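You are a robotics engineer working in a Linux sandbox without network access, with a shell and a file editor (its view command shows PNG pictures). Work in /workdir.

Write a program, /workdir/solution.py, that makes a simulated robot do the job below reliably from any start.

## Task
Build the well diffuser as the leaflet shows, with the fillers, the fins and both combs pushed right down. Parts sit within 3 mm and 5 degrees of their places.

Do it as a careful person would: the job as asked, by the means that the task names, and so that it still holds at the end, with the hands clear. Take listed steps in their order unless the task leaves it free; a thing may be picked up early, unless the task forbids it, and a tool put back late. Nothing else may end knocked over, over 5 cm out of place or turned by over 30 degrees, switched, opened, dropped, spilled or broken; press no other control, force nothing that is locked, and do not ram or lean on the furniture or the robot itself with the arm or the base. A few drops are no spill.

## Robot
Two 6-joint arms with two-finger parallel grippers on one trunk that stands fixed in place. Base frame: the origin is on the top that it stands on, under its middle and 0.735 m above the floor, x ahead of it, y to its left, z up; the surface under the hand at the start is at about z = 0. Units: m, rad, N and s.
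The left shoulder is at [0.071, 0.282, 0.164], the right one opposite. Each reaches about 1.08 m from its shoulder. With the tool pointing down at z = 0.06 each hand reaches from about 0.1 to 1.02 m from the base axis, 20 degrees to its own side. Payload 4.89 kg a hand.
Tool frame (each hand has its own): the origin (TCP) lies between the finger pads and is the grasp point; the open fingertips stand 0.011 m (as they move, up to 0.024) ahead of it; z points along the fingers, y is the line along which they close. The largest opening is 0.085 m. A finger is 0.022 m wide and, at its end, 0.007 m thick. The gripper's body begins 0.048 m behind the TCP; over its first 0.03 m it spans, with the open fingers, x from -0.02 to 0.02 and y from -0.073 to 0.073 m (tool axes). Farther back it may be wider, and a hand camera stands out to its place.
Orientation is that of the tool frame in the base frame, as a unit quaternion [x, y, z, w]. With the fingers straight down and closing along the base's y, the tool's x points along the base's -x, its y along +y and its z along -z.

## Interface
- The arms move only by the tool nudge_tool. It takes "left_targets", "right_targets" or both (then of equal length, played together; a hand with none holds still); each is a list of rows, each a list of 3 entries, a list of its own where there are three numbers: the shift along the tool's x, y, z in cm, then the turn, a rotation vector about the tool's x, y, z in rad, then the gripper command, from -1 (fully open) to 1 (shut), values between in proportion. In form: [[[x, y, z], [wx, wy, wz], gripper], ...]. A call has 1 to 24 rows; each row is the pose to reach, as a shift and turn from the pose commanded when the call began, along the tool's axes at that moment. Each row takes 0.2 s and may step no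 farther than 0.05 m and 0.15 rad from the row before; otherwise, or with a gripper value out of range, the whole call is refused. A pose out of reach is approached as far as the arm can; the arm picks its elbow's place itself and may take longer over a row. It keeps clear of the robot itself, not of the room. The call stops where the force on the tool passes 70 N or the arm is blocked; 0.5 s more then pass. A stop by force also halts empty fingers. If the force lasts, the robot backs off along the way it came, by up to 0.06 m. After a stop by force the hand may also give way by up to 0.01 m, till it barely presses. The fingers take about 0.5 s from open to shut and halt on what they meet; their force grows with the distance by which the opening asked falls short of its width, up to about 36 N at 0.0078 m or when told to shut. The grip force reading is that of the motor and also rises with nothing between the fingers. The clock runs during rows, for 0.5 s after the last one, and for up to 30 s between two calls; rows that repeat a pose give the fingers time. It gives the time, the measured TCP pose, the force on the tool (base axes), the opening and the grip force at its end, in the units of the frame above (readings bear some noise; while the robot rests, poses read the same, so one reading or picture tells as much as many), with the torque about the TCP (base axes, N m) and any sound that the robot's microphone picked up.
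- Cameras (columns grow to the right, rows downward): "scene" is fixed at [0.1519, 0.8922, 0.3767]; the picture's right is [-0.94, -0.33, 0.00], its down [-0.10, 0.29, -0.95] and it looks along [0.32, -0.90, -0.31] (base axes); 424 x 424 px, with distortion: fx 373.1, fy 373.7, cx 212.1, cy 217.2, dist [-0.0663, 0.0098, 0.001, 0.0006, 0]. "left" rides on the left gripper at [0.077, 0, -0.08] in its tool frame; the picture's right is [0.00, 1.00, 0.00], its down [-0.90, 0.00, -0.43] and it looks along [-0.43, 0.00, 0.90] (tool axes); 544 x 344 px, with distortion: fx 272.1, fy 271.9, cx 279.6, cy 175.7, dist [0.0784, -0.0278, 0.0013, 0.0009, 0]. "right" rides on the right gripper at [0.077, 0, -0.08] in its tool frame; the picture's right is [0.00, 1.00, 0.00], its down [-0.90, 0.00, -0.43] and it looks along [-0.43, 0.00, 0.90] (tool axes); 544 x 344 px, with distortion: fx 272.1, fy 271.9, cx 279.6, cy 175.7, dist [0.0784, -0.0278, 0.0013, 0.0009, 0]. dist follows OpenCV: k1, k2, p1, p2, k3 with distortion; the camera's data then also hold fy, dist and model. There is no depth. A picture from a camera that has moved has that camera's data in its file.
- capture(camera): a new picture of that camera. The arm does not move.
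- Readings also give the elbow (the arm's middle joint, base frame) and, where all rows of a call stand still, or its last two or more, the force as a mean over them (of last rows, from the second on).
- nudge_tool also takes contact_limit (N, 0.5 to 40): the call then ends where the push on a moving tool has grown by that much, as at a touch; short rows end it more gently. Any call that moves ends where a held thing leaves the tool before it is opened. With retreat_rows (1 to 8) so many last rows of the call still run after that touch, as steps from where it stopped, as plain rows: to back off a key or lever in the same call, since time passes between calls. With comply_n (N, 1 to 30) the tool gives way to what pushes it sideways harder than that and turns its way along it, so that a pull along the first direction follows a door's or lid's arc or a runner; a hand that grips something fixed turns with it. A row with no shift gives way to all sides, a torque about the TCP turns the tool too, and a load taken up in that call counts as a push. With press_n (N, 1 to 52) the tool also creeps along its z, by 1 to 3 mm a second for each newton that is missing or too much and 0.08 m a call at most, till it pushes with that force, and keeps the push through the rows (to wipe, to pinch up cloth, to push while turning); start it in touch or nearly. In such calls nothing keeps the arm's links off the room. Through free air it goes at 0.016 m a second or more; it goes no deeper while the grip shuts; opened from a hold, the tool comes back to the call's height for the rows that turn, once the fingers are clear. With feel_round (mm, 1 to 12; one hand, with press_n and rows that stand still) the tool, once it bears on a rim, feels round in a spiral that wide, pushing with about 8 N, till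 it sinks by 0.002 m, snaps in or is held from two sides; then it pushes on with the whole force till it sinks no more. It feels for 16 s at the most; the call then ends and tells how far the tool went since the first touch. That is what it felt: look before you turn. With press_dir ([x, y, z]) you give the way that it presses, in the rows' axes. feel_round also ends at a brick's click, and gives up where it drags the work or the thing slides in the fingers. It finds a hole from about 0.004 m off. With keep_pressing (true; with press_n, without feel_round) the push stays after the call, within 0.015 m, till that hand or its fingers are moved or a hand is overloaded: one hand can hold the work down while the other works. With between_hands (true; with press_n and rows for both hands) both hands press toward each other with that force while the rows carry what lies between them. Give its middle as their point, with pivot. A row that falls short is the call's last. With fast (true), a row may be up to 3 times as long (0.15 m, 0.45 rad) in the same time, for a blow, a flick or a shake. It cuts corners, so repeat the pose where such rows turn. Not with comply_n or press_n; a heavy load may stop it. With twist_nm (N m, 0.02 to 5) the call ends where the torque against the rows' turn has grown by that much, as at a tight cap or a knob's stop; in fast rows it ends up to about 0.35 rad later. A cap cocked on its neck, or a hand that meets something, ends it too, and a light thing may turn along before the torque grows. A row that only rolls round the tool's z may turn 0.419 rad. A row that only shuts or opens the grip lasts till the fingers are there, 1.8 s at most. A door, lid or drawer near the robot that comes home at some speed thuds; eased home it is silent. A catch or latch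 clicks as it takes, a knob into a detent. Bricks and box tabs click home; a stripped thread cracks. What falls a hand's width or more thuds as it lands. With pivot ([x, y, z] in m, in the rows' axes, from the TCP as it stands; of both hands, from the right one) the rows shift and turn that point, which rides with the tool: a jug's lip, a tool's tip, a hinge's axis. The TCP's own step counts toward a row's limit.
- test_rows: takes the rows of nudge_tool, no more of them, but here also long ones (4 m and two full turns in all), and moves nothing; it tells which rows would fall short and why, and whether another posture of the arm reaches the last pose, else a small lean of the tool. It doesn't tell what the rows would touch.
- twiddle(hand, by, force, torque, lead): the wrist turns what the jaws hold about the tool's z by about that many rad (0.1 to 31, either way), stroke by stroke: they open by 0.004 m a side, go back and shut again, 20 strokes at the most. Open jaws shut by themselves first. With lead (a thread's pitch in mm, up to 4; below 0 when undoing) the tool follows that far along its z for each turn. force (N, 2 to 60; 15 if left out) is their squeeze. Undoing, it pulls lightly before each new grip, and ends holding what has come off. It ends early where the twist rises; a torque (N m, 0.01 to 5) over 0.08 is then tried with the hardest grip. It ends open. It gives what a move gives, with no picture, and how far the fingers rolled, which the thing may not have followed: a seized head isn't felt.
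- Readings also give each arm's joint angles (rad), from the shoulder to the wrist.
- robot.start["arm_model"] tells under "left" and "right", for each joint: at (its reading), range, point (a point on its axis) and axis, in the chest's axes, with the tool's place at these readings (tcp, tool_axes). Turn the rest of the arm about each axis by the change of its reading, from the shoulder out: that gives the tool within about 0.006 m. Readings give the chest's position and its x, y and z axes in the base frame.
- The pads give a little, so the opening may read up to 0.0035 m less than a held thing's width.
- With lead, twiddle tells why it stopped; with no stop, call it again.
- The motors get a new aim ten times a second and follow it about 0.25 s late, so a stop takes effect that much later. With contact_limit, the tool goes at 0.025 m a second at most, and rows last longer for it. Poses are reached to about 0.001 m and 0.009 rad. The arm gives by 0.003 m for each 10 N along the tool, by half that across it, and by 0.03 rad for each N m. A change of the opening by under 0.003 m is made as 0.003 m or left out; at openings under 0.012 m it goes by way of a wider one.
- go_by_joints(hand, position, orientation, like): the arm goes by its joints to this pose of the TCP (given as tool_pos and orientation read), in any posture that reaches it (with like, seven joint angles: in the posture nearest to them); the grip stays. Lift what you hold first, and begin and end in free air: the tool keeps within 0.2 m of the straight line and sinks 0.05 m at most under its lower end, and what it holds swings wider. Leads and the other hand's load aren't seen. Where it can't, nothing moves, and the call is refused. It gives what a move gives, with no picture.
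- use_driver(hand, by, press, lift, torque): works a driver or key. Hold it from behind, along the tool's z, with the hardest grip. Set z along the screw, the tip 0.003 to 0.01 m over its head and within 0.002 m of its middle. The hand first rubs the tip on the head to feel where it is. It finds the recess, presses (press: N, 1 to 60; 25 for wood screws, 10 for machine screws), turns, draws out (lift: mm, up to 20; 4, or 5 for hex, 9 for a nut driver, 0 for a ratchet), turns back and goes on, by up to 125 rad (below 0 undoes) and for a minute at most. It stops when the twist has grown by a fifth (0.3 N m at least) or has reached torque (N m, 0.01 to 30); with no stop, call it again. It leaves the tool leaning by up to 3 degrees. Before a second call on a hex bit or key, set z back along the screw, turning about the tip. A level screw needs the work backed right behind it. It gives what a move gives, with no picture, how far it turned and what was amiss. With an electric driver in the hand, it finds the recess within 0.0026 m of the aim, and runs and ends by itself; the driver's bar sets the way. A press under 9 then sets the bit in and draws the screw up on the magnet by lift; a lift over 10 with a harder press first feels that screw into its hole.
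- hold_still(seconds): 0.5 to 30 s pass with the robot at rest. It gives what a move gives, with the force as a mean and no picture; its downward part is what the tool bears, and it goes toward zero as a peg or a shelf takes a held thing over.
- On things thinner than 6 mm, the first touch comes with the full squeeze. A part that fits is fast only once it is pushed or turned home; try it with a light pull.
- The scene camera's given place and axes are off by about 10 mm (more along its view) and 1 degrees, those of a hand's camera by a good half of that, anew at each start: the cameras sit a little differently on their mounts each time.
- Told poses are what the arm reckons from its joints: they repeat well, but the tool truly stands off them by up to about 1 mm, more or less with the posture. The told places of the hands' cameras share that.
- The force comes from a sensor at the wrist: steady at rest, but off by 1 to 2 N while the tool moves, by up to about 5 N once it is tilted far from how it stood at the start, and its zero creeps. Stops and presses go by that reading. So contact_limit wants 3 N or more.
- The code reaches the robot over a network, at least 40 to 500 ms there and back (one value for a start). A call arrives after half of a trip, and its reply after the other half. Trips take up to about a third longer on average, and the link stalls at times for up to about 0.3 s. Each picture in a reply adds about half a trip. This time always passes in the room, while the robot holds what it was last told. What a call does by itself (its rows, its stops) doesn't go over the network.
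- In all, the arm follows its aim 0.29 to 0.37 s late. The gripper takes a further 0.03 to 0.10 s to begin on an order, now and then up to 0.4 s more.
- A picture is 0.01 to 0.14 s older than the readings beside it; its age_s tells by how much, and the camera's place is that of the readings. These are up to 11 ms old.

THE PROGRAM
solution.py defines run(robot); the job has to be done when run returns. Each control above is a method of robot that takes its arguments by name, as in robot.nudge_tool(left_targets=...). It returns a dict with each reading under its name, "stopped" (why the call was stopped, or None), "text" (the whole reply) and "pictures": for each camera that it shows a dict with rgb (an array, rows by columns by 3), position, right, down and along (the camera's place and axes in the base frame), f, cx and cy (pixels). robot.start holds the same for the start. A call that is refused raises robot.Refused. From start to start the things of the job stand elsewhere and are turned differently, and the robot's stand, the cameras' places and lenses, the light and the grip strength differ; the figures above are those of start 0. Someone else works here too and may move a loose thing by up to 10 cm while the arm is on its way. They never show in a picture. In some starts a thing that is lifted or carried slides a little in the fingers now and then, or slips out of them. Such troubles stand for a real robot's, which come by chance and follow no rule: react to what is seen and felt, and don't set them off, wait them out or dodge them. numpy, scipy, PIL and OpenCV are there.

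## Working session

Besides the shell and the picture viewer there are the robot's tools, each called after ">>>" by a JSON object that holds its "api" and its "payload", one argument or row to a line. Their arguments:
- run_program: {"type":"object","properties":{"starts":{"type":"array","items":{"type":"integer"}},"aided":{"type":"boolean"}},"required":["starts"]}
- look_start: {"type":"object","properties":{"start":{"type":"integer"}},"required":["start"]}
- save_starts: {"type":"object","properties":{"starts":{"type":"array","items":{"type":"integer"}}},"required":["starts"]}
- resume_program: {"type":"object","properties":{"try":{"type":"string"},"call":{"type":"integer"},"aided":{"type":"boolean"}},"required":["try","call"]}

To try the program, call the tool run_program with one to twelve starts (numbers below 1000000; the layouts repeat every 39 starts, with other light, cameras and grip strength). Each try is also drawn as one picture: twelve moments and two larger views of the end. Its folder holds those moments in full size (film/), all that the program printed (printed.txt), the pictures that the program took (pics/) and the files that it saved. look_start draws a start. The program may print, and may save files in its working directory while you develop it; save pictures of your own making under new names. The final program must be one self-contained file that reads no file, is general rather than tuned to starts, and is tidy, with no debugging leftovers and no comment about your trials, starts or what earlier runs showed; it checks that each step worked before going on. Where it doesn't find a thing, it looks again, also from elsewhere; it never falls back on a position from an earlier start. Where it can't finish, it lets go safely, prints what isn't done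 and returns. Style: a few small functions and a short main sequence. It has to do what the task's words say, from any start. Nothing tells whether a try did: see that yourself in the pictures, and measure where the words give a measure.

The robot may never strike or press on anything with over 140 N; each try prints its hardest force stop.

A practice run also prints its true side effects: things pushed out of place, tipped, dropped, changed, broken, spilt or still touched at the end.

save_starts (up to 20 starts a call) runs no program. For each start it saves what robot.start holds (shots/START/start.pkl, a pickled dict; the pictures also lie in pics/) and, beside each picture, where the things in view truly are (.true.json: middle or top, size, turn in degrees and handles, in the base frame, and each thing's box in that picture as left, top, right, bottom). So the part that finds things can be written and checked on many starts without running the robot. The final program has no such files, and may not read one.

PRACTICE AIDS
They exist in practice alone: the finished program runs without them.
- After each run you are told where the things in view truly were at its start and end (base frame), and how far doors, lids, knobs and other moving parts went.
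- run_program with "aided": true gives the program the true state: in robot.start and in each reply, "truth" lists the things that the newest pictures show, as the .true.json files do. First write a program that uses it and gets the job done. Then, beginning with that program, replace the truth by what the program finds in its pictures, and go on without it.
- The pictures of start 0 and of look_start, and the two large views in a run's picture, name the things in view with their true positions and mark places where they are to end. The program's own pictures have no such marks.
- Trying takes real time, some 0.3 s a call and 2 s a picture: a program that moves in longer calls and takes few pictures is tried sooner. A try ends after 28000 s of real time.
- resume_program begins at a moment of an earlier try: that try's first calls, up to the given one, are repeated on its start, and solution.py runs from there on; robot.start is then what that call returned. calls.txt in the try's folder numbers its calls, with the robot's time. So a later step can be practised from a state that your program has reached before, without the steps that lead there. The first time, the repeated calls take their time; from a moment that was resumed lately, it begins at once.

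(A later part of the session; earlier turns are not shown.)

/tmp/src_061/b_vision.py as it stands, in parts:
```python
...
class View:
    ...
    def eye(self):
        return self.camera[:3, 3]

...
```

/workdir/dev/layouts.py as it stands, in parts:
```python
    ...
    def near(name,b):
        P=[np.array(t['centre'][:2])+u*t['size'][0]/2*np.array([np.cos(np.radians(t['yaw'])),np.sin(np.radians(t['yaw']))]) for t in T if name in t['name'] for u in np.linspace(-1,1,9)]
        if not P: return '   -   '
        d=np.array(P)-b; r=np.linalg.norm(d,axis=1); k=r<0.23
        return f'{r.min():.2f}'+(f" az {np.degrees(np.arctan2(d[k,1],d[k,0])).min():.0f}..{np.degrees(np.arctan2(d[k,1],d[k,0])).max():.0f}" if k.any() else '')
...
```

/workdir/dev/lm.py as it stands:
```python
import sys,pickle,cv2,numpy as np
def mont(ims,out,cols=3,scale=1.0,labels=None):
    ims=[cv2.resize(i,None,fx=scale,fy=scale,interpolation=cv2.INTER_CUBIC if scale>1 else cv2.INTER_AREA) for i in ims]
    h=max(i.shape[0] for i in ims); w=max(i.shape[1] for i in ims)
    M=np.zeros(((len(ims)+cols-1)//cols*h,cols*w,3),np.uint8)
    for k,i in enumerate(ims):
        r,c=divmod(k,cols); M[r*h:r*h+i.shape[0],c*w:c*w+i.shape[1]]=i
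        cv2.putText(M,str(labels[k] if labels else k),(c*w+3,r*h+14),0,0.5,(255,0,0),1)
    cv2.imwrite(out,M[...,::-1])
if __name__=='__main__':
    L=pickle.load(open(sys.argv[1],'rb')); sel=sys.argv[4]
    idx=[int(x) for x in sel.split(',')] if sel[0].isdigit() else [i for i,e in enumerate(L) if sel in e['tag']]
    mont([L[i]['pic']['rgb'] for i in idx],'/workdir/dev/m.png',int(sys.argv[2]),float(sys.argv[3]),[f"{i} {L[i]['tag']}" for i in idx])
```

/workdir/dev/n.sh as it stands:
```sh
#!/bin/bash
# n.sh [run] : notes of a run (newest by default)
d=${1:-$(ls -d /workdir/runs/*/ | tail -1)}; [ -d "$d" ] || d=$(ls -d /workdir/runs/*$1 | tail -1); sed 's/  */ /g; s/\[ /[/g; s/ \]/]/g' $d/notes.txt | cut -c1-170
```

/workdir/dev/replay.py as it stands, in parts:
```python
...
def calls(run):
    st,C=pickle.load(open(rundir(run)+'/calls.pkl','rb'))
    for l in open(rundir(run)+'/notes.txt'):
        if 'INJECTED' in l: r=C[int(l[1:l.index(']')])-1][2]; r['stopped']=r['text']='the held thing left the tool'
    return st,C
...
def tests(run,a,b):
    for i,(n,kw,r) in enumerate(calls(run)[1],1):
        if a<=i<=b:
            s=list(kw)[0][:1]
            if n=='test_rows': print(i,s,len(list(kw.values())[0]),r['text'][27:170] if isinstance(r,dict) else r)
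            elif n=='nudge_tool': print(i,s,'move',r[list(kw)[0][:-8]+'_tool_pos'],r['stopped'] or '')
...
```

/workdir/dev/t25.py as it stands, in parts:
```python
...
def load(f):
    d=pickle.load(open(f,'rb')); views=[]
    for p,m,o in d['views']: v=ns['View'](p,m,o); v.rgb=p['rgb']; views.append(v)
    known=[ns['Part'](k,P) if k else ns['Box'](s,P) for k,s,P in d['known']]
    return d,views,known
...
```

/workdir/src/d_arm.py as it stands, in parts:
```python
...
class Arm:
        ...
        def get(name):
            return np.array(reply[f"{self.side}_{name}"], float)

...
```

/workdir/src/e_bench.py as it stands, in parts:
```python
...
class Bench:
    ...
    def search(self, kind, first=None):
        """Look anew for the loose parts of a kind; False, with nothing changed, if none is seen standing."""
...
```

```bash
cd /workdir; dev/n.sh 074_start179 | tail -50; cat dev/trace.py; cat dev/replay.py; cat dev/resume.py
```

```text
[41] sighting comb 0.682 1 [0.285 -0.349]
[47] sighting fin 0.559 1 [0.455 0.397]
[49] == low filler left at [0.243 -0.03 0.012] grip 0 [-0. 0. 0.019] 1.22e-16
[52] part low filler 0.867 0.94 [0.2 0.1 4.7] [1.1 0.3] 2.42
[55] pinch True [-0.639 0.187 0.176] [0.1 -0.6 0.5]
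[56] gripped 0.0283
[61] board 0.78 outline 7 [0.748 -0.486] -4.26
[61] held 1 change [1. -0.4 -2.7] -14.8
[63] lowered True off [-0.51 -0.73 0.113] [0.3 0.1 0.4]
[65] push 11 -> [-0.6 -0.5 1.4] [0.1 0.4 0.3]
[65] pushed False off [-0.01 -0.43 -0.887] [-0.6 -0.5 1.4]
[68] leans []
[68] board 0.85 outline 0 [-0.045 -0.144] 0.207
[68] check 80 0
[73] == low filler right at [0.291 -0.144 0.012] grip 0 [-0. 0. 0.019] 1.22e-16
[76] part low filler 0.879 0.904 [0.2 0.2 4.5] [0.518 0.408] 3.38
[79] pinch True [0.075 -0.183 0.687] [0.2 0.2 0.9]
[80] gripped 0.0283
[85] board 0.952 outline 20 [-0.852 0.829] 3.75
[85] held 1 change [0.1 -0.1 -1.5] -8.04
[88] lowered True off [0.301 -0.029 -0.923] [-0.1 0. 0.2]
[90] push 11 -> [-0.6 -0.2 3.] [0.1 0.2 0.2]
[90] pushed False off [0.5 0.5 -1.6] [-0.6 -0.2 3.]
[93] leans []
[93] board 0.974 outline 1 [0.205 -0.34] -0.674
[93] check 80 0
[95] == middling filler right at [0.39 -0.078 0.018] grip 0 [-0. 0. 0.021] 1.22e-16
[98] part middling filler 0.868 0.843 [0.3 0.1 4.8] [0.855 -0.54] -0.235
[101] pinch True [0.223 0.158 -0.554] [-0.3 0.6 0.7]
[102] gripped 0.0283
[106] TEXT stopped in row 12 (right hand): the held thing left the tool; the commanded pose is now the measured one
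[106] DROPPED middling filler [0.231 0.121 0.092]
[136] board 0.918 outline 1 [0.562 -0.367] -3.52
[136] stray? 0.311 0.1 0 [0.235 0.114 0.035] [0.029 0.041 0.999]
[136] stray? 0.846 0.549 0 [0.25 0.126 0.04] [-0.001 0.813 0.582]
[136] stray? 0.848 0.549 0 [0.25 0.126 0.04] [-0.001 0.813 0.582]
[136] stray? 0.85 0.549 0 [0.25 0.126 0.04] [-0.002 0.813 0.582]
[136] stray? 0.851 0.549 0 [0.25 0.126 0.04] [-0.001 0.813 0.582]
[136] stray? 0.501 0.528 0 [0.25 0.126 0.046] [-0.022 0.883 -0.469]
[136] stray? 0.495 0.539 0 [0.25 0.126 0.041] [-0.011 0.648 -0.761]
[136] stray? 0.412 0.505 0 [0.248 0.126 0.049] [-0.009 -0.456 -0.89]
[136] cuts [0.4, 0.05]
[136] stray 1.13 [0.25 0.126 0.04] [-0.001 0.813 0.582]
[146] == middling filler right at [0.25 0.126 0.04] grip -1 [0.04 0.028 0.] -0.247
[151] pinch True [0.362 -0.5 -0.373] [0.4 -0.1 1.6]
[152] gripped 0.036
[159] cuts [0.4, 0.15]
[164] pinch True [0.486 -0.305 -0.321] [-1.3 0.7 2.5]
[165] gripped 0.0283
[168] move ended True [-0. -0. 0.]


import pickle as _pk, zlib as _z, traceback as _tb
_run = run
_CALLS = []; _NOTES = []; _ECHO = False
def note(*a):
    def f(x):
        if isinstance(x, np.ndarray): return np.array2string(x, precision=3 if np.abs(x).max() < 1.0 and x.size<4 else 1, suppress_small=True)
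        if isinstance(x, (float, np.floating)): return '%.3g' % x
        return str(x)
    _NOTES.append(' '.join(['[%d]' % len(_CALLS), *map(f, a)]))
    if _ECHO: print(_NOTES[-1])
def truth(arm, held):
    T = [t for t in _CALLS[-1][2].get('truth', []) if held.kind.split()[-1] in t['name']]
    if T:
        t = min(T, key=lambda t: np.linalg.norm(t['centre'] - arm.tool[:3, 3])); P = arm.tool @ held.place
        note('true in hand', apply(inv(P), t['centre']) * 1e3, 'tilt', t['tilt'])
def leans(arm):
    note('leans', [t['tilt'] for t in _CALLS[-1][2].get('truth', []) if t['name'] == 'plywood fin' and t['tilt']])
class _Proxy:
    def __init__(self, robot): self._r = robot; self.start = robot.start; self.Refused = robot.Refused
    def __getattr__(self, name):
        def call(**kw):
            try: r = getattr(self._r, name)(**kw)
            except self.Refused as e:
                _CALLS.append((name, kw, ('refused', str(e)))); note('REFUSED', name, str(e)[:150]); raise
            _CALLS.append((name, kw, r))
            t = r.get('text', '')
            for line in t.split('\n'):
                if any(w in line for w in ('sound', 'thud', 'click', 'left the', 'slipped', 'heard')): note('TEXT', line[:200])
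            return r
        return call
def run(robot):
    try: _run(_Proxy(robot))
    except Exception: print(_tb.format_exc())
    finally: open('notes.txt', 'w').write('\n'.join(_NOTES) + '\n'); _pk.dump((robot.start, _CALLS), open('calls.pkl', 'wb'))
def true_stray(part):
    T = [t for c in _CALLS[-8:] if isinstance(c[2], dict) for t in c[2].get('truth', []) if part.kind in t['name'].replace(' well', '')]
    if T:
        t = min(T, key=lambda t: np.linalg.norm(t['centre'] - part.place[:3, 3]))
        note('true stray off', (t['centre'] - part.place[:3, 3]) * 1e3, 'tilt', t['tilt'], 'mine %.0f' % np.degrees(np.arccos(np.clip(part.place[2, 2], -1, 1))), t['foot_top_z'])
"""replay(run, source=None): feed a run's recorded replies to the program; returns its namespace and bench"""
import pickle,glob,numpy as np,sys,os
from lm import mont
np.set_printoptions(precision=2,suppress=True,linewidth=200)
class End(BaseException): pass
def rundir(run): return sorted(glob.glob(f'/workdir/runs/*{run}'))[-1] if run else sorted(glob.glob('/workdir/runs/*'))[-1]
def calls(run):
    st,C=pickle.load(open(rundir(run)+'/calls.pkl','rb'))
    for l in open(rundir(run)+'/notes.txt'):
        if 'INJECTED' in l: r=C[int(l[1:l.index(']')])-1][2]; r['stopped']=r['text']='the held thing left the tool'
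    return st,C
def source(): return ''.join(open(f).read() for f in sorted(glob.glob('/workdir/src/[a-z]_*.py')))
def replay(run,until=None,current=False,echo=False,patch=None):
    st,C=calls(run); ns={}
    src=source() if current else open(rundir(run)+'/solution.py').read().split('import pickle as _pk')[0].split('# practice only')[0]
    exec(compile(src,'sol','exec'),ns)
    class R:
        start=st; i=0
        class Refused(Exception): pass
        def __getattr__(s,name):
            def call(**kw):
                if R.i>=(until or len(C)): raise End()
                n,k,r=C[R.i]; R.i+=1
                if n!=name: print('diverged at',R.i,n,name); raise End()
                if isinstance(r,tuple): raise R.Refused(r[1])
                return r
            return call
    ns['note']=(lambda *a:print(f'[{R.i}]',*a)) if echo else (lambda *a:None)
    ns['R']=R; ns['leans']=ns['true_stray']=ns['truth']=lambda *a:None; ns['_CALLS']=[(0,0,{'text':''})]
    V=ns['View'].__init__
    def init(s,p,*a): V(s,p,*a); s.rgb=p['rgb']; s.call=R.i; ns['views'][R.i]=s
    ns['views']={}; ns['View'].__init__=init
    B=ns['Bench'].__init__
    def binit(s,*a): B(s,*a); ns['bench']=s
    ns['Bench'].__init__=binit
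    if patch: patch(ns)
    try: ns['run'](R())
    except End as e:
        tb=sys.exc_info()[2]; ns['frames']={}
        while tb: ns['frames'][tb.tb_frame.f_code.co_name]=dict(tb.tb_frame.f_locals); tb=tb.tb_next
    return ns
def tests(run,a,b):
    for i,(n,kw,r) in enumerate(calls(run)[1],1):
        if a<=i<=b:
            s=list(kw)[0][:1]
            if n=='test_rows': print(i,s,len(list(kw.values())[0]),r['text'][27:170] if isinstance(r,dict) else r)
            elif n=='nudge_tool': print(i,s,'move',r[list(kw)[0][:-8]+'_tool_pos'],r['stopped'] or '')
def pics(run,idx,cols=3,scale=1):
    C=calls(run)[1]; P=[(i,list(C[i-1][2]['pictures'].values())[0]['rgb']) for i in idx if C[i-1][0]=='capture']
    mont([p for _,p in P],'/workdir/dev/m.png',cols,scale,[i for i,_ in P])
"""resume.py run call extra.py : build solution.py whose resumed(robot) gives the bench as it was at that call"""
import sys,subprocess
from replay import *
run,call,extra=sys.argv[1],int(sys.argv[2]),sys.argv[3]
ns=replay(run,until=call); b=ns['bench']
def pack(x):
    if isinstance(x,np.ndarray): return f'np.array({x.tolist()})'
    if isinstance(x,ns['Part']): return f'Part({x.kind!r},{pack(x.place)})'
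    if isinstance(x,ns['Box']): return f'Box({pack(x.size)},{pack(x.place)})'
    if isinstance(x,(list,tuple)): return '['+','.join(map(pack,x))+']'
    if isinstance(x,dict): return '{'+','.join(f'{k!r}:{pack(v)}' for k,v in x.items())+'}'
    if isinstance(x,np.generic): return repr(x.item())
    return repr(x)
st=calls(run)[0]
src='\n\ndef resumed(robot):\n    start=robot.start; robot.start=dict(start,arm_model=%s)\n    bench=Bench(robot)\n'%pack({s:{'point':[list(st['arm_model'][s]['point'][0])]} for s in ('left','right')})
src+='    bench.__dict__.update(%s)\n'%pack({k:v for k,v in b.__dict__.items() if k!='arms'})
for i,a in enumerate(b.arms): src+='    bench.arms[%d].__dict__.update(%s)\n'%(i,pack({k:v for k,v in a.__dict__.items() if k!='robot'}))
src+='    return bench\n'
open('/tmp/extra.py','w').write(src+open(extra).read())
subprocess.run(['/workdir/dev/build.sh','/tmp/extra.py'])
```

```bash
cd /workdir; cd dev; python3 g.py 074; grep -n '#D$' ../src/*.py | cut -c1-220
```

```text
074_start175 takes 18 ends>=0.55 seat [1.24 2.1  1.4  0.81 0.93] board>=0.70 inhand  arms rrrrrrrrrrrrrrrrrr 
     [181] TEXT heard: thud
     [181] TEXT stopped in row 19 (right hand): the held thing left the tool; the commanded pose is now the measured one
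     [181] DROPPED middling filler [ 0.254 -0.672 0.143]
     [207] stray 1.05 [ 0.225 -0.693 0.018] [ 0. -0. 1.]
     [219] TEXT stopped in row 1 (right hand): the held thing left the tool; the commanded pose is now the measured one
     [219] DROPPED middling filler [ 0.226 -0.693 0.072]
     [245] stray 1.16 [ 0.227 -0.692 0.018] [ 0. -0. 1.]
     [599] fed False left 8.6
074_start179 takes 4 ends>=9.00 seat  board>=0.78 inhand  arms lrrr hed: the right arm cannot make room. Still to go in: middling filler, middling filler, high filler, fin, fin, fin, fin, fin, fin, fin, fin, comb, comb
     [106] TEXT stopped in row 12 (right hand): the held thing left the tool; the commanded pose is now the measured one
     [106] DROPPED middling filler [0.231 0.121 0.092]
     [136] stray 1.13 [0.25 0.126 0.04 ] [-0.001 0.813 0.582]
     [168] move ended True [-0. -0. 0.]
../src/c_things.py:220:    note("  ends", share)  #D
../src/c_things.py:234:    note("part", part.kind, score, share, loose[[0, 1, 5]] * 1e3, (inv(part.place) @ place)[:2, 3] * 1e3, yaw_of(inv(part.place) @ place) * 1e3)  #D
../src/c_things.py:250:    note("  seated", ends.mean(0)[0] * 1e3, ends[:, 2] * 1e3, part.kind, score, share)  #D
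../src/c_things.py:265:    note("held", 1, "change", (inv(part.place) @ place)[:3, 3] * 1e3, turn_of(inv(part.place) @ place)[1] * 1e3)  #D
../src/c_things.py:275:    note("  end", (inv(part.place) @ place)[0, 3] * 1e3)  #D
../src/c_ustrays.py:67:    note("  cuts", [round(float(cut_contrast(views, way, hidden)), 2) for way in ways])  #D
../src/c_ustrays.py:89:        note("  stray?", share, covering, clash, place[:3, 3], place[2, :3])  #D
../src/d_arm.py:98:                if "contact_limit" not in options: note("move ended", self.stopped, miss[:3, 3] * 1e3)  #D
../src/d_arm.py:124:        note("  push", felt, "->", self.force, (self.tool - reached)[:3, 3] * 1e3)  #D
../src/d_arm.py:134:        note("gripped", self.width)  #D
../src/e_bench.py:159:            note("board outline", score)  #D
../src/e_bench.py:176:            note("sighting", kind, score, share, place[:2, 3])  #D
../src/e_bench.py:231:            note("stray", score, part.place[:3, 3], part.place[2, :3]); true_stray(part)  #D
../src/e_bench.py:251:                note("calibrating", arm.side, len(views), share, board[:2, 3], yaw_of(board), (inv(CAMERA_MOUNT) @ view.mount)[:3, 3] * 1e3)  #D
../src/e_bench.py:269:        note("board", share, "outline %.0f" % (apart(BOARD, outline, board) * 1e3), (inv(self.board) @ board)[:2, 3] * 1e3, yaw_of(inv(self.board) @ board) * 1e3)  #D
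../src/e_bench.py:288:        leans(above)  #D
../src/e_bench.py:295:        note("check", np.sum(found > 0.5), np.sum(found < 0.5))  #D
../src/f_job.py:103:    note("  pinch", there, (inv(goal) @ arm.tool)[:3, 3] * 1e3, arm.force)  #D
../src/f_job.py:152:                    note("drag", stroke * 1e3, normal, (arm.tool - touch)[:3, 3] * 1e3, arm.force)  #D
../src/f_job.py:225:            truth(arm, held)  #D
../src/f_job.py:256:    note("  rested", (inv(bench.board @ spot)[:3, :3] @ (arm.tool - goal)[:3, 3]) * 1e3, turn_of(inv(goal) @ arm.tool) * 1e3, arm.force)  #D
../src/f_job.py:272:    truth(arm, held)  #D
../src/f_job.py:304:        note("  swayed", (inv(at(0)) @ arm.tool)[:3, 3] * 1e3, arm.force - force, (arm.torque - torque) @ arm.tool[:3, 1])  #D
../src/f_job.py:313:        note("  fed False", "left %.1f" % ((arm.tool - bench.board @ side @ inv(held.place))[2, 3] * 1e3))  #D
../src/f_job.py:319:    note("  lowered", arm.stopped is not None, "off", (arm.tool - goal)[:3, 3] * 1e3, arm.force)  #D
../src/f_job.py:322:        note("  felt", arm.stopped, "off", (arm.tool - goal)[:3, 3] * 1e3, arm.force)  #D
../src/f_job.py:325:        note("  pushed", arm.stopped, "off", (arm.tool - goal)[:3, 3] * 1e3, arm.force)  #D
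../src/f_job.py:360:    note("pressed down", np.array(heights) * 1e3)  #D
../src/f_job.py:395:        note("==", kind, arm.side, "at", part.place[:3, 3], "grip", quarter_turns(grip), grip[:3, 3], grip[0, 2])  #D
../src/f_job.py:407:            note("DROPPED", kind, arm.tool[:3, 3])  #D
```

```bash
cd /workdir/dev; python3 -c "
from replay import *
tests('074_start179',152,190)
st,C=calls('074_start179')
for i in (166,167,168,169):
    print(i,C[i-1][0],C[i-1][2]['text'][:900] if isinstance(C[i-1][2],dict) else C[i-1][2])
"
```

```text
152 r move [0.2245, 0.1606, 0.0646] 
153 r move [0.2247, 0.1607, 0.0892] 
154 r 6 
155 r move [0.3072, -0.0296, 0.2712] 
156 l 16 
157 l 8 
158 l move [0.3471, 0.0805, 0.3316] 
160 l move [0.3573, 0.0392, 0.2885] 
161 l move [0.3595, 0.0407, 0.2873] 
162 l move [0.3599, 0.0416, 0.2861] 
163 l move [0.3597, 0.0419, 0.2853] 
164 l move [0.3648, 0.0211, 0.2646] 
165 l move [0.3648, 0.0211, 0.2649] 
166 r move [0.3073, -0.0296, 0.271] 
167 r move [0.3074, -0.0296, 0.271] 
168 r move [0.3016, -0.0821, 0.3227] 
169 r 8 : row 2, 3, 4, 5, 6, 7, 8 (row 2: joint 6 at its end (1 is at the shoulder); short by 0.151 m and 0.297 rad; another posture of the arm reaches
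170 r 16 : row 2, 3, 4, 5, 6, 7 (row 2: joint 6 at its end (1 is at the shoulder); short by 0.024 m and 0.559 rad; another posture of the arm reaches th
171 r 8 : row 2, 3, 4, 5, 6, 7, 8 (row 2: joint 6 at its end (1 is at the shoulder); short by 0.151 m and 0.297 rad; another posture of the arm reaches
172 r 16 : row 2, 3, 4, 5, 6, 7 (row 2: joint 6 at its end (1 is at the shoulder); short by 0.026 m and 0.559 rad; another posture of the arm reaches th
173 r 8 : row 1, 2, 3, 4, 5, 6, 7, 8 (row 1: joint 6 at its end (1 is at the shoulder); short by 0.138 m and 0.0 rad; another posture of the arm reache
174 r 16 : row 1, 2, 3, 4, 5, 6, 7 (row 1: joint 6 at its end (1 is at the shoulder); short by 0.138 m and 0.0 rad; another posture of the arm reaches t
175 l move [0.3642, 0.0215, 0.1438] 
176 l move [0.3643, 0.0211, 0.0373] stopped in row 24 (left hand): the force on the tool changed by as much as was asked; the commanded pose now lies on the row's line, as far along as the tool got
177 l move [0.3643, 0.0211, 0.0373] 
178 l move [0.3642, 0.0215, 0.1272] 
179 l 8 
180 l move [0.3438, 0.7197, 0.4026] 
181 l move [0.3124, 0.8295, 0.4179] 
182 r 8 : row 2, 3, 4, 5, 6, 7, 8 (row 2: joint 6 at its end (1 is at the shoulder); short by 0.15 m and 0.297 rad; another posture of the arm reaches 
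183 r 16 : row 2, 3, 4, 5, 6, 7 (row 2: joint 6 at its end (1 is at the shoulder); short by 0.023 m and 0.559 rad; another posture of the arm reaches th
184 r 8 : row 2, 3, 4, 5, 6, 7, 8 (row 2: joint 6 at its end (1 is at the shoulder); short by 0.15 m and 0.297 rad; another posture of the arm reaches 
185 r 16 : row 2, 3, 4, 5, 6, 7 (row 2: joint 6 at its end (1 is at the shoulder); short by 0.026 m and 0.559 rad; another posture of the arm reaches th
186 r 8 : row 1, 2, 3, 4, 5, 6, 7, 8 (row 1: joint 6 at its end (1 is at the shoulder); short by 0.135 m and 0.0 rad; another posture of the arm reache
187 r 16 : row 1, 2, 3, 4, 5, 6, 7 (row 1: joint 6 at its end (1 is at the shoulder); short by 0.135 m and 0.0 rad; another posture of the arm reaches t
166 nudge_tool time: 239.6
left_tool_pos: [0.3648, 0.0211, 0.2649]
left_orientation: [-0.115, 0.918, -0.377, 0.044]
left_ft_force: [-0.7, 0.9, 3.3]
left_mean force: [-1.06, 0.72, 3.45]
left_torque: [0.15, 0.1, -0.1]
left_grip_width: 0.0283
left_grasp_force: 42.9
left_joint angles: [0.335, -0.255, 0.0, 2.318, 2.557, 0.941, 0.745]
left_elbow: [-0.0431, 0.4489, 0.5752]
right_tool_pos: [0.3073, -0.0296, 0.271]
right_orientation: [0.916, 0.064, 0.068, -0.391]
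right_ft_force: [0.8, 2.0, -2.5]
right_mean force: [0.77, 1.85, -2.42]
right_torque: [-0.19, 0.1, 0.11]
right_grip_width: 0.036
right_grasp_force: 44.0
right_joint angles: [0.312, -0.403, 0.0, 2.388, 2.391, 0.841, -2.81]
right_elbow: [-0.0999, -0.4649, 0.555]
right joints allow a turn about the tool's z of: [5.76, -0.175]
chest position: [0.0001, 0.0, 0.1639]
chest axes: [[1.0, 0.0, 0.0], [0.0, 1.0, 0.0], [0.0, 0.0, 1.0]]
167 nudge_tool time: 240.7
left_tool_pos: [0.3647, 0.0211, 0.2642]
left_orientation: [-0.113, 0.918, -0.377, 0.045]
left_ft_force: [-1.1, 0.3, 2.4]
left_mean force: [-1.27, 0.57, 2.64]
left_torque: [0.19, 0.03, 0.06]
left_grip_width: 0.0283
left_grasp_force: 43.4
left_joint angles: [0.335, -0.253, 0.0, 2.32, 2.559, 0.942, 0.745]
left_elbow: [-0.0431, 0.4479, 0.5751]
right_tool_pos: [0.3074, -0.0296, 0.271]
right_orientation: [0.915, 0.067, 0.066, -0.391]
right_ft_force: [0.9, 1.9, -1.3]
right_mean force: [0.91, 1.9, -1.39]
right_torque: [-0.01, 0.04, 0.0]
right_grip_width: 0.046
right_grasp_force: 0.0
right_joint angles: [0.311, -0.401, 0.0, 2.384, 2.381, 0.836, -2.824]
right_elbow: [-0.0997, -0.4641, 0.555]
right joints allow a turn about the tool's z of: [5.76, -0.175]
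chest position: [0.0001, 0.0, 0.1639]
chest axes: [[1.0, 0.0, 0.0], [0.0, 1.0, 0.0], [0.0, 0.0, 1.0]]
168 nudge_tool time: 242.6
left_tool_pos: [0.3647, 0.021, 0.2642]
left_orientation: [-0.113, 0.918, -0.377, 0.045]
left_ft_force: [-1.3, 0.7, 2.7]
left_torque: [0.17, 0.01, 0.08]
left_grip_width: 0.0283
left_grasp_force: 44.4
left_joint angles: [0.335, -0.253, 0.0, 2.32, 2.559, 0.942, 0.745]
left_elbow: [-0.0431, 0.4479, 0.5751]
right_tool_pos: [0.3016, -0.0821, 0.3227]
right_orientation: [0.916, 0.063, 0.068, -0.389]
right_ft_force: [0.8, 2.2, -1.3]
right_torque: [-0.03, 0.05, -0.02]
right_grip_width: 0.046
right_grasp_force: 0.1
right_joint angles: [0.127, -0.613, 0.0, 2.302, 1.927, 0.787, -3.053]
right_elbow: [-0.1831, -0.4439, 0.5118]
right hand out of reach, approached as far as the arm can: row 6 (row 6: joint 6 at its end (1 is at the shoulder); short by 0.016 m and 0.0 rad)
right joints allow a turn about the tool's z of: [6.109, 0.0]
chest position: [0.0001, 0.0, 0.1639]
chest axes: [[1.0, 0.0
169 test_rows right hand would fall short: row 2, 3, 4, 5, 6, 7, 8 (row 2: joint 6 at its end (1 is at the shoulder); short by 0.151 m and 0.297 rad; another posture of the arm reaches the last pose)
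```

View /workdir/runs/074_start179/film.png

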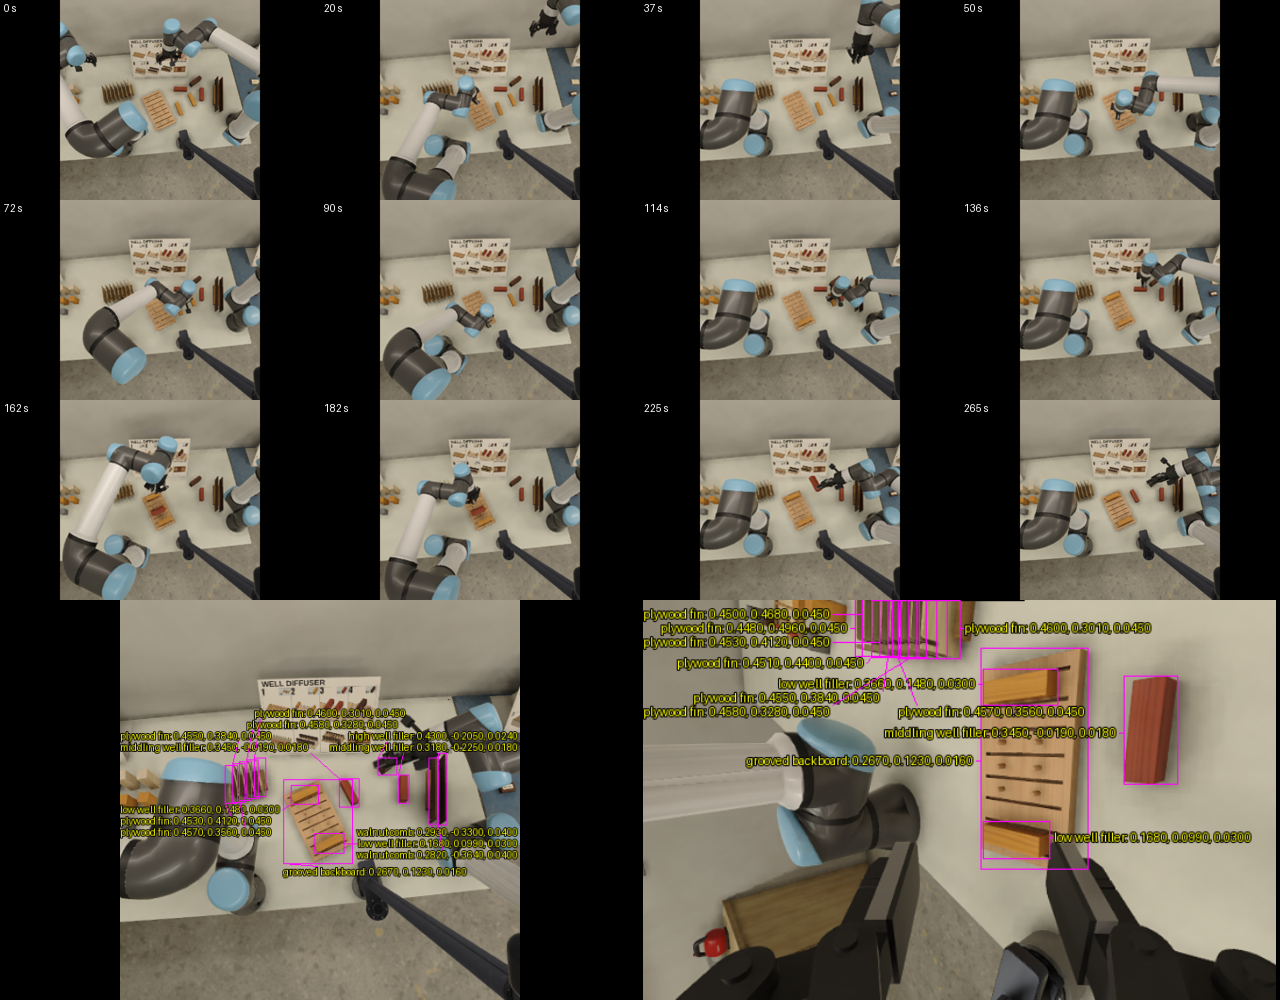

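```bash
cd /workdir; ls runs/073_start179/pics | tail -12; cat runs/073_start179/pics/$(ls runs/073_start179/pics | grep json | tail -1); echo; ls runs/073_start175/pics | tail -30 | tr '\n' ' '; python3 - <<'EOF'
import json,glob,pickle,numpy as np
seen={}
for s in range(39):
    f=glob.glob(f'/workdir/shots/{s}/pics/*scene*.true.json') or glob.glob(f'/workdir/shots/{s}/*/*.true.json')
    if not f: print(s,'none'); continue
    T=[t for g in glob.glob(f'/workdir/shots/{s}/pics/*.true.json') for t in (lambda j: j if isinstance(j,list) else j.get('things',j))(json.load(open(g)))]
    b=[t for t in T if 'backboard' in t['name']]
    st=pickle.load(open(f'/workdir/shots/{s}/start.pkl','rb'))
    B=[np.round(st['arm_model'][k]['point'][0][:2],2) for k in ('left','right')]
    c=np.array(b[0].get('centre',b[0].get('middle')))[:2] if b else None
    print(s,c,B[0],B[1],None if c is None else np.round([np.linalg.norm(c-x) for x in B],2))
EOF
```

```text
607_left.json
607_left.png
612_left.json
612_left.png
626_left.json
626_left.png
629_left.json
629_left.png
642_right.json
642_right.png
647_right.json
647_right.png
{"position": [0.4579, -0.3041, 0.2444], "right": [-0.3253, -0.9456, 0.0049], "down": [-0.8513, 0.2951, 0.4338], "along": [-0.4117, 0.1369, -0.901], "f": 272.1, "cx": 279.6, "cy": 175.7, "fy": 271.9, "dist": [0.0784, -0.0278, 0.0013, 0.0009, 0], "model": "radial", "age_s": 0.035}
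255_right.json 255_right.png 258_right.json 258_right.png 262_right.json 262_right.png 265_right.json 265_right.png 268_right.json 268_right.png 273_right.json 273_right.png 278_right.json 278_right.png 281_right.json 281_right.png 285_right.json 285_right.png 288_right.json 288_right.png 291_right.json 291_right.png 294_right.json 294_right.png 299_right.json 299_right.png 313_left.json 313_left.png 324_left.json 324_left.png 0 [ 0.314 -0.067] [0.06 0.42] [ 0.06 -0.42] [0.55 0.43]
1 [0.351 0.08 ] [0.06 0.42] [ 0.06 -0.42] [0.45 0.58]
2 [0.25  0.112] [0.06 0.42] [ 0.06 -0.42] [0.36 0.56]
3 [0.188 0.1  ] [0.06 0.42] [ 0.06 -0.42] [0.34 0.54]
4 [0.214 0.017] [0.06 0.42] [ 0.06 -0.42] [0.43 0.46]
5 [0.249 0.091] [0.06 0.42] [ 0.06 -0.42] [0.38 0.54]
6 [0.311 0.119] [0.06 0.42] [ 0.06 -0.42] [0.39 0.59]
7 [ 0.291 -0.005] [0.06 0.42] [ 0.06 -0.42] [0.48 0.47]
8 [0.296 0.033] [0.06 0.42] [ 0.06 -0.42] [0.45 0.51]
9 [ 0.333 -0.001] [0.06 0.42] [ 0.06 -0.42] [0.5 0.5]
10 [ 0.307 -0.15 ] [0.06 0.42] [ 0.06 -0.42] [0.62 0.37]
11 [ 0.262 -0.06 ] [0.06 0.42] [ 0.06 -0.42] [0.52 0.41]
12 [0.319 0.018] [0.06 0.42] [ 0.06 -0.42] [0.48 0.51]
13 [0.346 0.043] [0.06 0.42] [ 0.06 -0.42] [0.47 0.54]
14 [0.426 0.036] [0.06 0.42] [ 0.06 -0.42] [0.53 0.58]
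15 [0.257 0.029] [0.06 0.42] [ 0.06 -0.42] [0.44 0.49]
16 [0.369 0.117] [0.06 0.42] [ 0.06 -0.42] [0.43 0.62]
17 [ 0.218 -0.068] [0.06 0.42] [ 0.06 -0.42] [0.51 0.39]
18 [0.289 0.098] [0.06 0.42] [ 0.06 -0.42] [0.4  0.57]
19 [ 0.344 -0.523] [0.06 0.42] [ 0.06 -0.42] [0.98 0.3 ]
20 [0.312 0.107] [0.06 0.42] [ 0.06 -0.42] [0.4  0.58]
21 [0.31  0.015] [0.06 0.42] [ 0.06 -0.42] [0.48 0.5 ]
22 [0.347 0.075] [0.06 0.42] [ 0.06 -0.42] [0.45 0.57]
23 [0.266 0.123] [0.06 0.42] [ 0.06 -0.42] [0.36 0.58]
24 [0.307 0.043] [0.06 0.42] [ 0.06 -0.42] [0.45 0.52]
25 [0.236 0.053] [0.06 0.42] [ 0.06 -0.42] [0.41 0.5 ]
26 [ 0.226 -0.005] [0.06 0.42] [ 0.06 -0.42] [0.46 0.45]
27 [0.214 0.072] [0.06 0.42] [ 0.06 -0.42] [0.38 0.52]
28 [0.268 0.141] [0.06 0.42] [ 0.06 -0.42] [0.35 0.6 ]
29 [0.222 0.041] [0.06 0.42] [ 0.06 -0.42] [0.41 0.49]
30 [0.213 0.116] [0.06 0.42] [ 0.06 -0.42] [0.34 0.56]
31 [0.314 0.114] [0.06 0.42] [ 0.06 -0.42] [0.4  0.59]
32 [0.371 0.025] [0.06 0.42] [ 0.06 -0.42] [0.5  0.54]
33 [0.351 0.073] [0.06 0.42] [ 0.06 -0.42] [0.45 0.57]
34 [0.309 0.103] [0.06 0.42] [ 0.06 -0.42] [0.4  0.58]
35 [0.206 0.041] [0.06 0.42] [ 0.06 -0.42] [0.41 0.48]
36 [0.343 0.027] [0.06 0.42] [ 0.06 -0.42] [0.48 0.53]
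37 [0.221 0.021] [0.06 0.42] [ 0.06 -0.42] [0.43 0.47]
38 [0.279 0.101] [0.06 0.42] [ 0.06 -0.42] [0.39 0.57]
```

```bash
cd /workdir/dev; ls -t | head -90 | tr '\n' ' '; echo; grep -l "test_rows" *.py; python3 - <<'EOF'
import pickle,numpy as np
st=pickle.load(open('/workdir/shots/23/start.pkl','rb'))
for s in ('left','right'):
    m=st['arm_model'][s]
    for k,v in m.items(): print(s,k,np.round(v,4).tolist())
print(st['chest position'])
EOF
```

```text
final_v1.py e2.py lint.py t25.py strays m.png combtest.py comb t44.py t43.py t42.py comblib.py t41.py t40.py q.py e.py t39.py t38.py seat t37.py t36.py post.py new2.txt new.txt base.txt m2.png t35.py t34.py inject.py t33.pkl t33.py t32.py t31.py t30.py e1.py t29.py t28.py t27.py g.py s.sh tv4.py tv3.py tv2.py tv.pkl tv.py t26.py st.pkl st.py t24.py d.sh replay.py t23.py t22.py trace.py t20.py x5.py t21.py t15.py t14.py t13.py t12.py sb.pkl sb.py x4.py t11.py t10.py t9.py t8.py held.pkl held.py x2.py x3.py strip.py resume.py sub.py x1.py n.sh build.sh t7.py t6.py t5.py t4.py t3.py mounts.pkl t2.py t1.py core.py col2.py col.py layouts.py 
final_v1.py
lib0.py
lib1.py
replay.py
x5.py
left at [-0.4711, -0.2803, 0.0, 2.0382, 1.757, 1.571, -0.4711]
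left range [[-2.9671, 2.9671], [-1.6581, 1.9548], [0.0, 0.0], [0.0349, 2.8623], [-1.1519, 4.7648], [-2.9671, 2.9671], [-3.0543, 3.0543]]
left point [[0.06, 0.42, 0.0], [0.1226, 0.297, 0.0], [0.1226, 0.297, 0.0], [-0.0416, 0.3604, 0.4084], [0.3016, 0.5352, 0.3356], [0.3593, 0.422, 0.3356], [0.4483, 0.4674, 0.2355]]
left axis [[0.0, 0.0, -1.0], [-0.4538, 0.8911, 0.0], [0.0, 0.0, 0.0], [-0.4538, 0.8911, 0.0], [0.4538, -0.8911, 0.0], [0.8911, 0.4538, -0.0008], [0.0008, 0.0002, 1.0]]Traceback (most recent call last):
  File "<stdin>", line 5, in <module>
    return _wrapfunc(a, 'round', decimals=decimals, out=out)
    return _wrapit(obj, method, *args, **kwds)
    result = getattr(arr, method)(*args, **kwds)
numpy._core._exceptions._UFuncOutputCastingError: Cannot cast ufunc 'multiply' output from dtype('float64') to dtype('bool') with casting rule 'same_kind'
```

```bash
cd /workdir/dev; python3 - <<'EOF'
import pickle,glob,re,collections
cnt=collections.Counter(); n=0
for d in sorted(glob.glob('/workdir/runs/0[67]*'))[-40:]:
    try: st,C=pickle.load(open(d+'/calls.pkl','rb'))
    except Exception: continue
    for name,kw,r in C:
        if name=='test_rows':
            n+=1
            t=r['text'] if isinstance(r,dict) else 'REFUSED '+r[1]
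            m=re.search(r'\(row \d+: ([^;)]*)',t)
            cnt[m.group(1) if m else t[:90]]+=1
print(n); [print(v,k) for k,v in cnt.most_common()]
EOF
df -h /workdir | tail -1; du -sh /workdir/runs
```

```text
4503
3977 every row is in reach
436 the arm would meet the robot's body
58 joint 6 at its end (1 is at the shoulder
32 the arm would meet the other arm
/dev/vda        252G   16G   66G  20% /
13G	/workdir/runs
```

```bash
cd /workdir/dev; python3 - <<'EOF'
import pickle,numpy as np
st=pickle.load(open('/workdir/shots/23/start.pkl','rb'))
for s in ('left','right'):
    m=st['arm_model'][s]
    for k,v in m.items(): print(s,k,v)
print(st['chest position'], st['left_joint angles'], st['left_tool_pos'], st['left_elbow'])
import glob
B=set()
for f in glob.glob('/workdir/shots/*/start.pkl')[:150]:
    st=pickle.load(open(f,'rb')); B.add((tuple(np.round(st['arm_model']['left']['point'][0],3)),tuple(np.round(st['chest position'],3))))
print(B)
EOF
python3 - <<'EOF'
import pickle,glob,re,collections
st,C=pickle.load(open('/workdir/runs/072_start158/calls.pkl','rb'))
k=0
for name,kw,r in C:
    if name=='test_rows' and 'every row' not in r['text']:
        print(r['text']); k+=1
        if k>5: break
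print([x for x in r])
EOF
```

```text
left at [-0.47106, -0.2803, 0.0, 2.0382, 1.75702, 1.57097, -0.47106]
left range [[-2.96706, 2.96706], [-1.65806, 1.95477], [0.0, 0.0], [0.03491, 2.86234], [-1.15192, 4.76475], [-2.96706, 2.96706], [-3.05433, 3.05433]]
left point [[0.06, 0.42, 0.0], [0.1226, 0.297, 0.0], [0.1226, 0.297, 0.0], [-0.0416, 0.3604, 0.4084], [0.3016, 0.5352, 0.3356], [0.3593, 0.422, 0.3356], [0.4483, 0.4674, 0.2355]]
left axis [[0.0, 0.0, -1.0], [-0.4538, 0.8911, 0.0], [0.0, 0.0, 0.0], [-0.4538, 0.8911, 0.0], [0.4538, -0.8911, 0.0], [0.8911, 0.4538, -0.0008], [0.0008, 0.0002, 1.0]]
left slides [False, False, False, False, False, False, False]
left tcp [0.4482, 0.4674, 0.0934]
left tool_axes [[-1.0, 0.0001, 0.0008], [0.0001, 1.0, -0.0002], [-0.0008, -0.0002, -1.0]]
right at [0.66131, 0.06737, 0.0, 1.49924, 1.56661, 1.57237, 0.66131]
right range [[-2.96706, 2.96706], [-1.65806, 1.95477], [0.0, 0.0], [0.03491, 2.86234], [-1.15192, 4.76475], [-2.96706, 2.96706], [-3.05433, 3.05433]]
right point [[0.06, -0.42, 0.0], [-0.0247, -0.3111, 0.0], [-0.0247, -0.3111, 0.0], [0.0783, -0.3969, 0.4241], [0.3877, -0.1562, 0.4257], [0.3097, -0.0559, 0.4257], [0.3887, 0.0054, 0.3257]]
right axis [[0.0, 0.0, 1.0], [-0.6141, 0.7892, 0.0], [0.0, 0.0, 0.0], [-0.6141, 0.7892, 0.0], [0.6141, -0.7892, 0.0], [-0.7892, -0.6141, 0.0001], [0.0009, -0.0013, -1.0]]
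right slides [False, False, False, False, False, False, False]
right tcp [0.3888, 0.0052, 0.1836]
right tool_axes [[-1.0, 0.0, -0.0009], [0.0, 1.0, -0.0013], [0.0009, -0.0013, -1.0]]
[0.0001, 0.0, 0.164] [-0.471, -0.281, 0.0, 2.039, 1.758, 1.571, -0.471] [0.4484, 0.4673, 0.2573] [-0.0411, 0.36, 0.572]
{((np.float64(0.06), np.float64(0.42), np.float64(0.0)), (np.float64(-0.0), np.float64(-0.0), np.float64(0.164)))}
right hand would fall short: row 6, 7, 8, 9, 10, 11, 12, 13, 14 (row 6: the arm would meet the robot's body; short by 0.067 m and 0.0 rad; no clear posture reaches the last pose from here; it does with the tool turned by [-0.436, 0.227, -0.175] rad about the base axes)
right hand would fall short: row 13, 14, 15, 16, 17, 18, 19, 20, 21 (row 13: the arm would meet the robot's body; short by 0.067 m and 0.0 rad; no clear posture reaches the last pose from here; it does with the tool turned by [-0.436, 0.227, -0.175] rad about the base axes)
right hand would fall short: row 7, 8, 9, 10, 11, 12, 13, 14, 15 (row 7: the arm would meet the robot's body; short by 0.043 m and 0.0 rad; no clear posture reaches the last pose from here)
right hand would fall short: row 10, 11, 13, 14, 15, 16, 17, 18, 19, 20, 21 (row 10: the arm would meet the robot's body; short by 0.01 m and 0.052 rad; no clear posture reaches the last pose from here)
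right hand would fall short: row 6, 7, 8, 9, 10, 11, 12, 13, 14 (row 6: the arm would meet the robot's body; short by 0.086 m and 0.0 rad; no clear posture reaches the last pose from here; it does with the tool turned by [-0.209, -0.087, -0.122] rad about the base axes)
right hand would fall short: row 13, 14, 15, 16, 17, 18, 19, 20, 21 (row 13: the arm would meet the robot's body; short by 0.086 m and 0.0 rad; no clear posture reaches the last pose from here; it does with the tool turned by [-0.209, -0.087, -0.122] rad about the base axes)
['stopped', 'text', 'right hand would fall short', 'pictures']
```

```bash
cd /workdir/dev; cat > kin.py <<'EOF'
import numpy as np
LO=np.array([-2.96706,-1.65806,0.03491,-1.15192,-2.96706,-3.05433]); HI=np.array([2.96706,1.95477,2.86234,4.76475,2.96706,3.05433])
wrap=lambda a:(a+np.pi)%(2*np.pi)-np.pi
def ik(out,T,near=None):
    """joints and key points, usual posture; None if out of reach"""
    base=np.array([0.06,0.42*out,0.164]); W=T[:3,3]-0.242*T[:3,2]; d=W-base; r=np.hypot(d[0],d[1])
    if r<0.135: return None
    h=np.arctan2(d[1],d[0])+out*np.arcsin(0.134/r)
    ex=np.array([np.cos(h),np.sin(h),0]); ey=np.array([-np.sin(h),np.cos(h),0]); ez=np.array([0,0,1.])
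    z=T[:3,2]; zx,zy,zz=z@ex,z@ey,z[2]; n=np.hypot(zx,zz); ux,uz=-zz/n,zx/n; u=ux*ex+uz*ez
    px,pz=d@ex-0.1*ux,d[2]-0.1*uz; L=np.hypot(px,pz); c=(L*L-0.425**2-0.392**2)/(2*0.425*0.392)
    if abs(c)>1: return None
    q3=np.arccos(c); q2=np.arctan2(px,pz)-np.arctan2(0.392*np.sin(q3),0.425+0.392*c)
    q4=q2+q3-(np.arctan2(ux,uz)-np.pi/2); q4=(q4+1.3)%(2*np.pi)-1.3
    q5=np.pi/2+out*np.arctan2(zy,n)
    q6=out*np.arctan2(-(T[:3,1]@u),-(T[:3,0]@u))
    q=np.array([-out*h,q2,q3,q4,q5,q6])
    if near is not None:
        for k in (0,5): q[k]=near[k]+wrap(q[k]-near[k])
    E=base+0.425*(np.sin(q2)*ex+np.cos(q2)*ez); P=base+px*ex+pz*ez; s=-out*ey
    pts=dict(base=base,sh=base+0.138*s,el_o=E+0.138*s,el=E+0.007*s,w1=P+0.007*s,w2=P+0.134*s,w3=W,fl=W+0.1*z,tcp=T[:3,3],cam=T[:3,3]+0.077*T[:3,0]-0.085*z)
    return q,pts
def seg(a,b,c,d):
    u,v,w=b-a,d-c,a-c; A,B,C,D,E=u@u+1e-12,u@v,v@v+1e-12,u@w,v@w; den=A*C-B*B
    s=np.clip((B*E-C*D)/den,0,1) if den>1e-12 else 0; t=np.clip((B*s+E)/C,0,1); s=np.clip((B*t-D)/A,0,1)
    return np.linalg.norm(w+s*u-t*v)
EOF
cat > k1.py <<'EOF'
import pickle,glob,re,numpy as np,os
from scipy.spatial.transform import Rotation as Ro
from kin import *
def P(p,q): T=np.eye(4); T[:3,:3]=Ro.from_quat(q).as_matrix(); T[:3,3]=p; return T
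D=[];err=[]
for d in sorted(glob.glob('/workdir/runs/0[4-7]*')):
    if not os.path.exists(d+'/calls.pkl'): continue
    try: st,C=pickle.load(open(d+'/calls.pkl','rb'))
    except Exception: continue
    last=st
    for name,kw,r in C:
        if not isinstance(r,dict): continue
        if name=='nudge_tool' and 'left_tool_pos' in r: last=r
        if name=='go_by_joints' and 'left_tool_pos' in r: last=r
        if name=='test_rows':
            side=list(kw)[0][:-8]; out=1 if side=='left' else -1; oth='right' if out==1 else 'left'
            T=P(last[side+'_tool_pos'],last[side+'_orientation']); O=P(last[oth+'_tool_pos'],last[oth+'_orientation'])
            q=np.delete(last[side+'_joint angles'],2); s=ik(out,T)
            if s is not None: err.append(wrap(s[0]-q))
            rows=[T@P(np.array(a)/100,Ro.from_rotvec(b).as_quat()) for a,b,_ in list(kw.values())[0]]
            m=re.search(r'\(row (\d+): ([^;)]*)',r['text'])
            D.append((out,T,O,rows,int(m.group(1)) if m else 0,m.group(2) if m else '',r['text']))
print(len(D),np.percentile(np.abs(err),[50,99],axis=0).round(3))
pickle.dump(D,open('reach.pkl','wb'))
EOF
time python3 k1.py; python3 -c "import sklearn" 
```

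```text
14556 [[0.001 0.001 0.001 0.001 0.001 0.001]
 [0.002 0.002 0.002 0.003 0.002 0.003]]
real	0m13.917s
user	0m9.196s
sys	0m2.567s
Traceback (most recent call last):
  File "<string>", line 1, in <module>
    import sklearn
ModuleNotFoundError: No module named 'sklearn'
```

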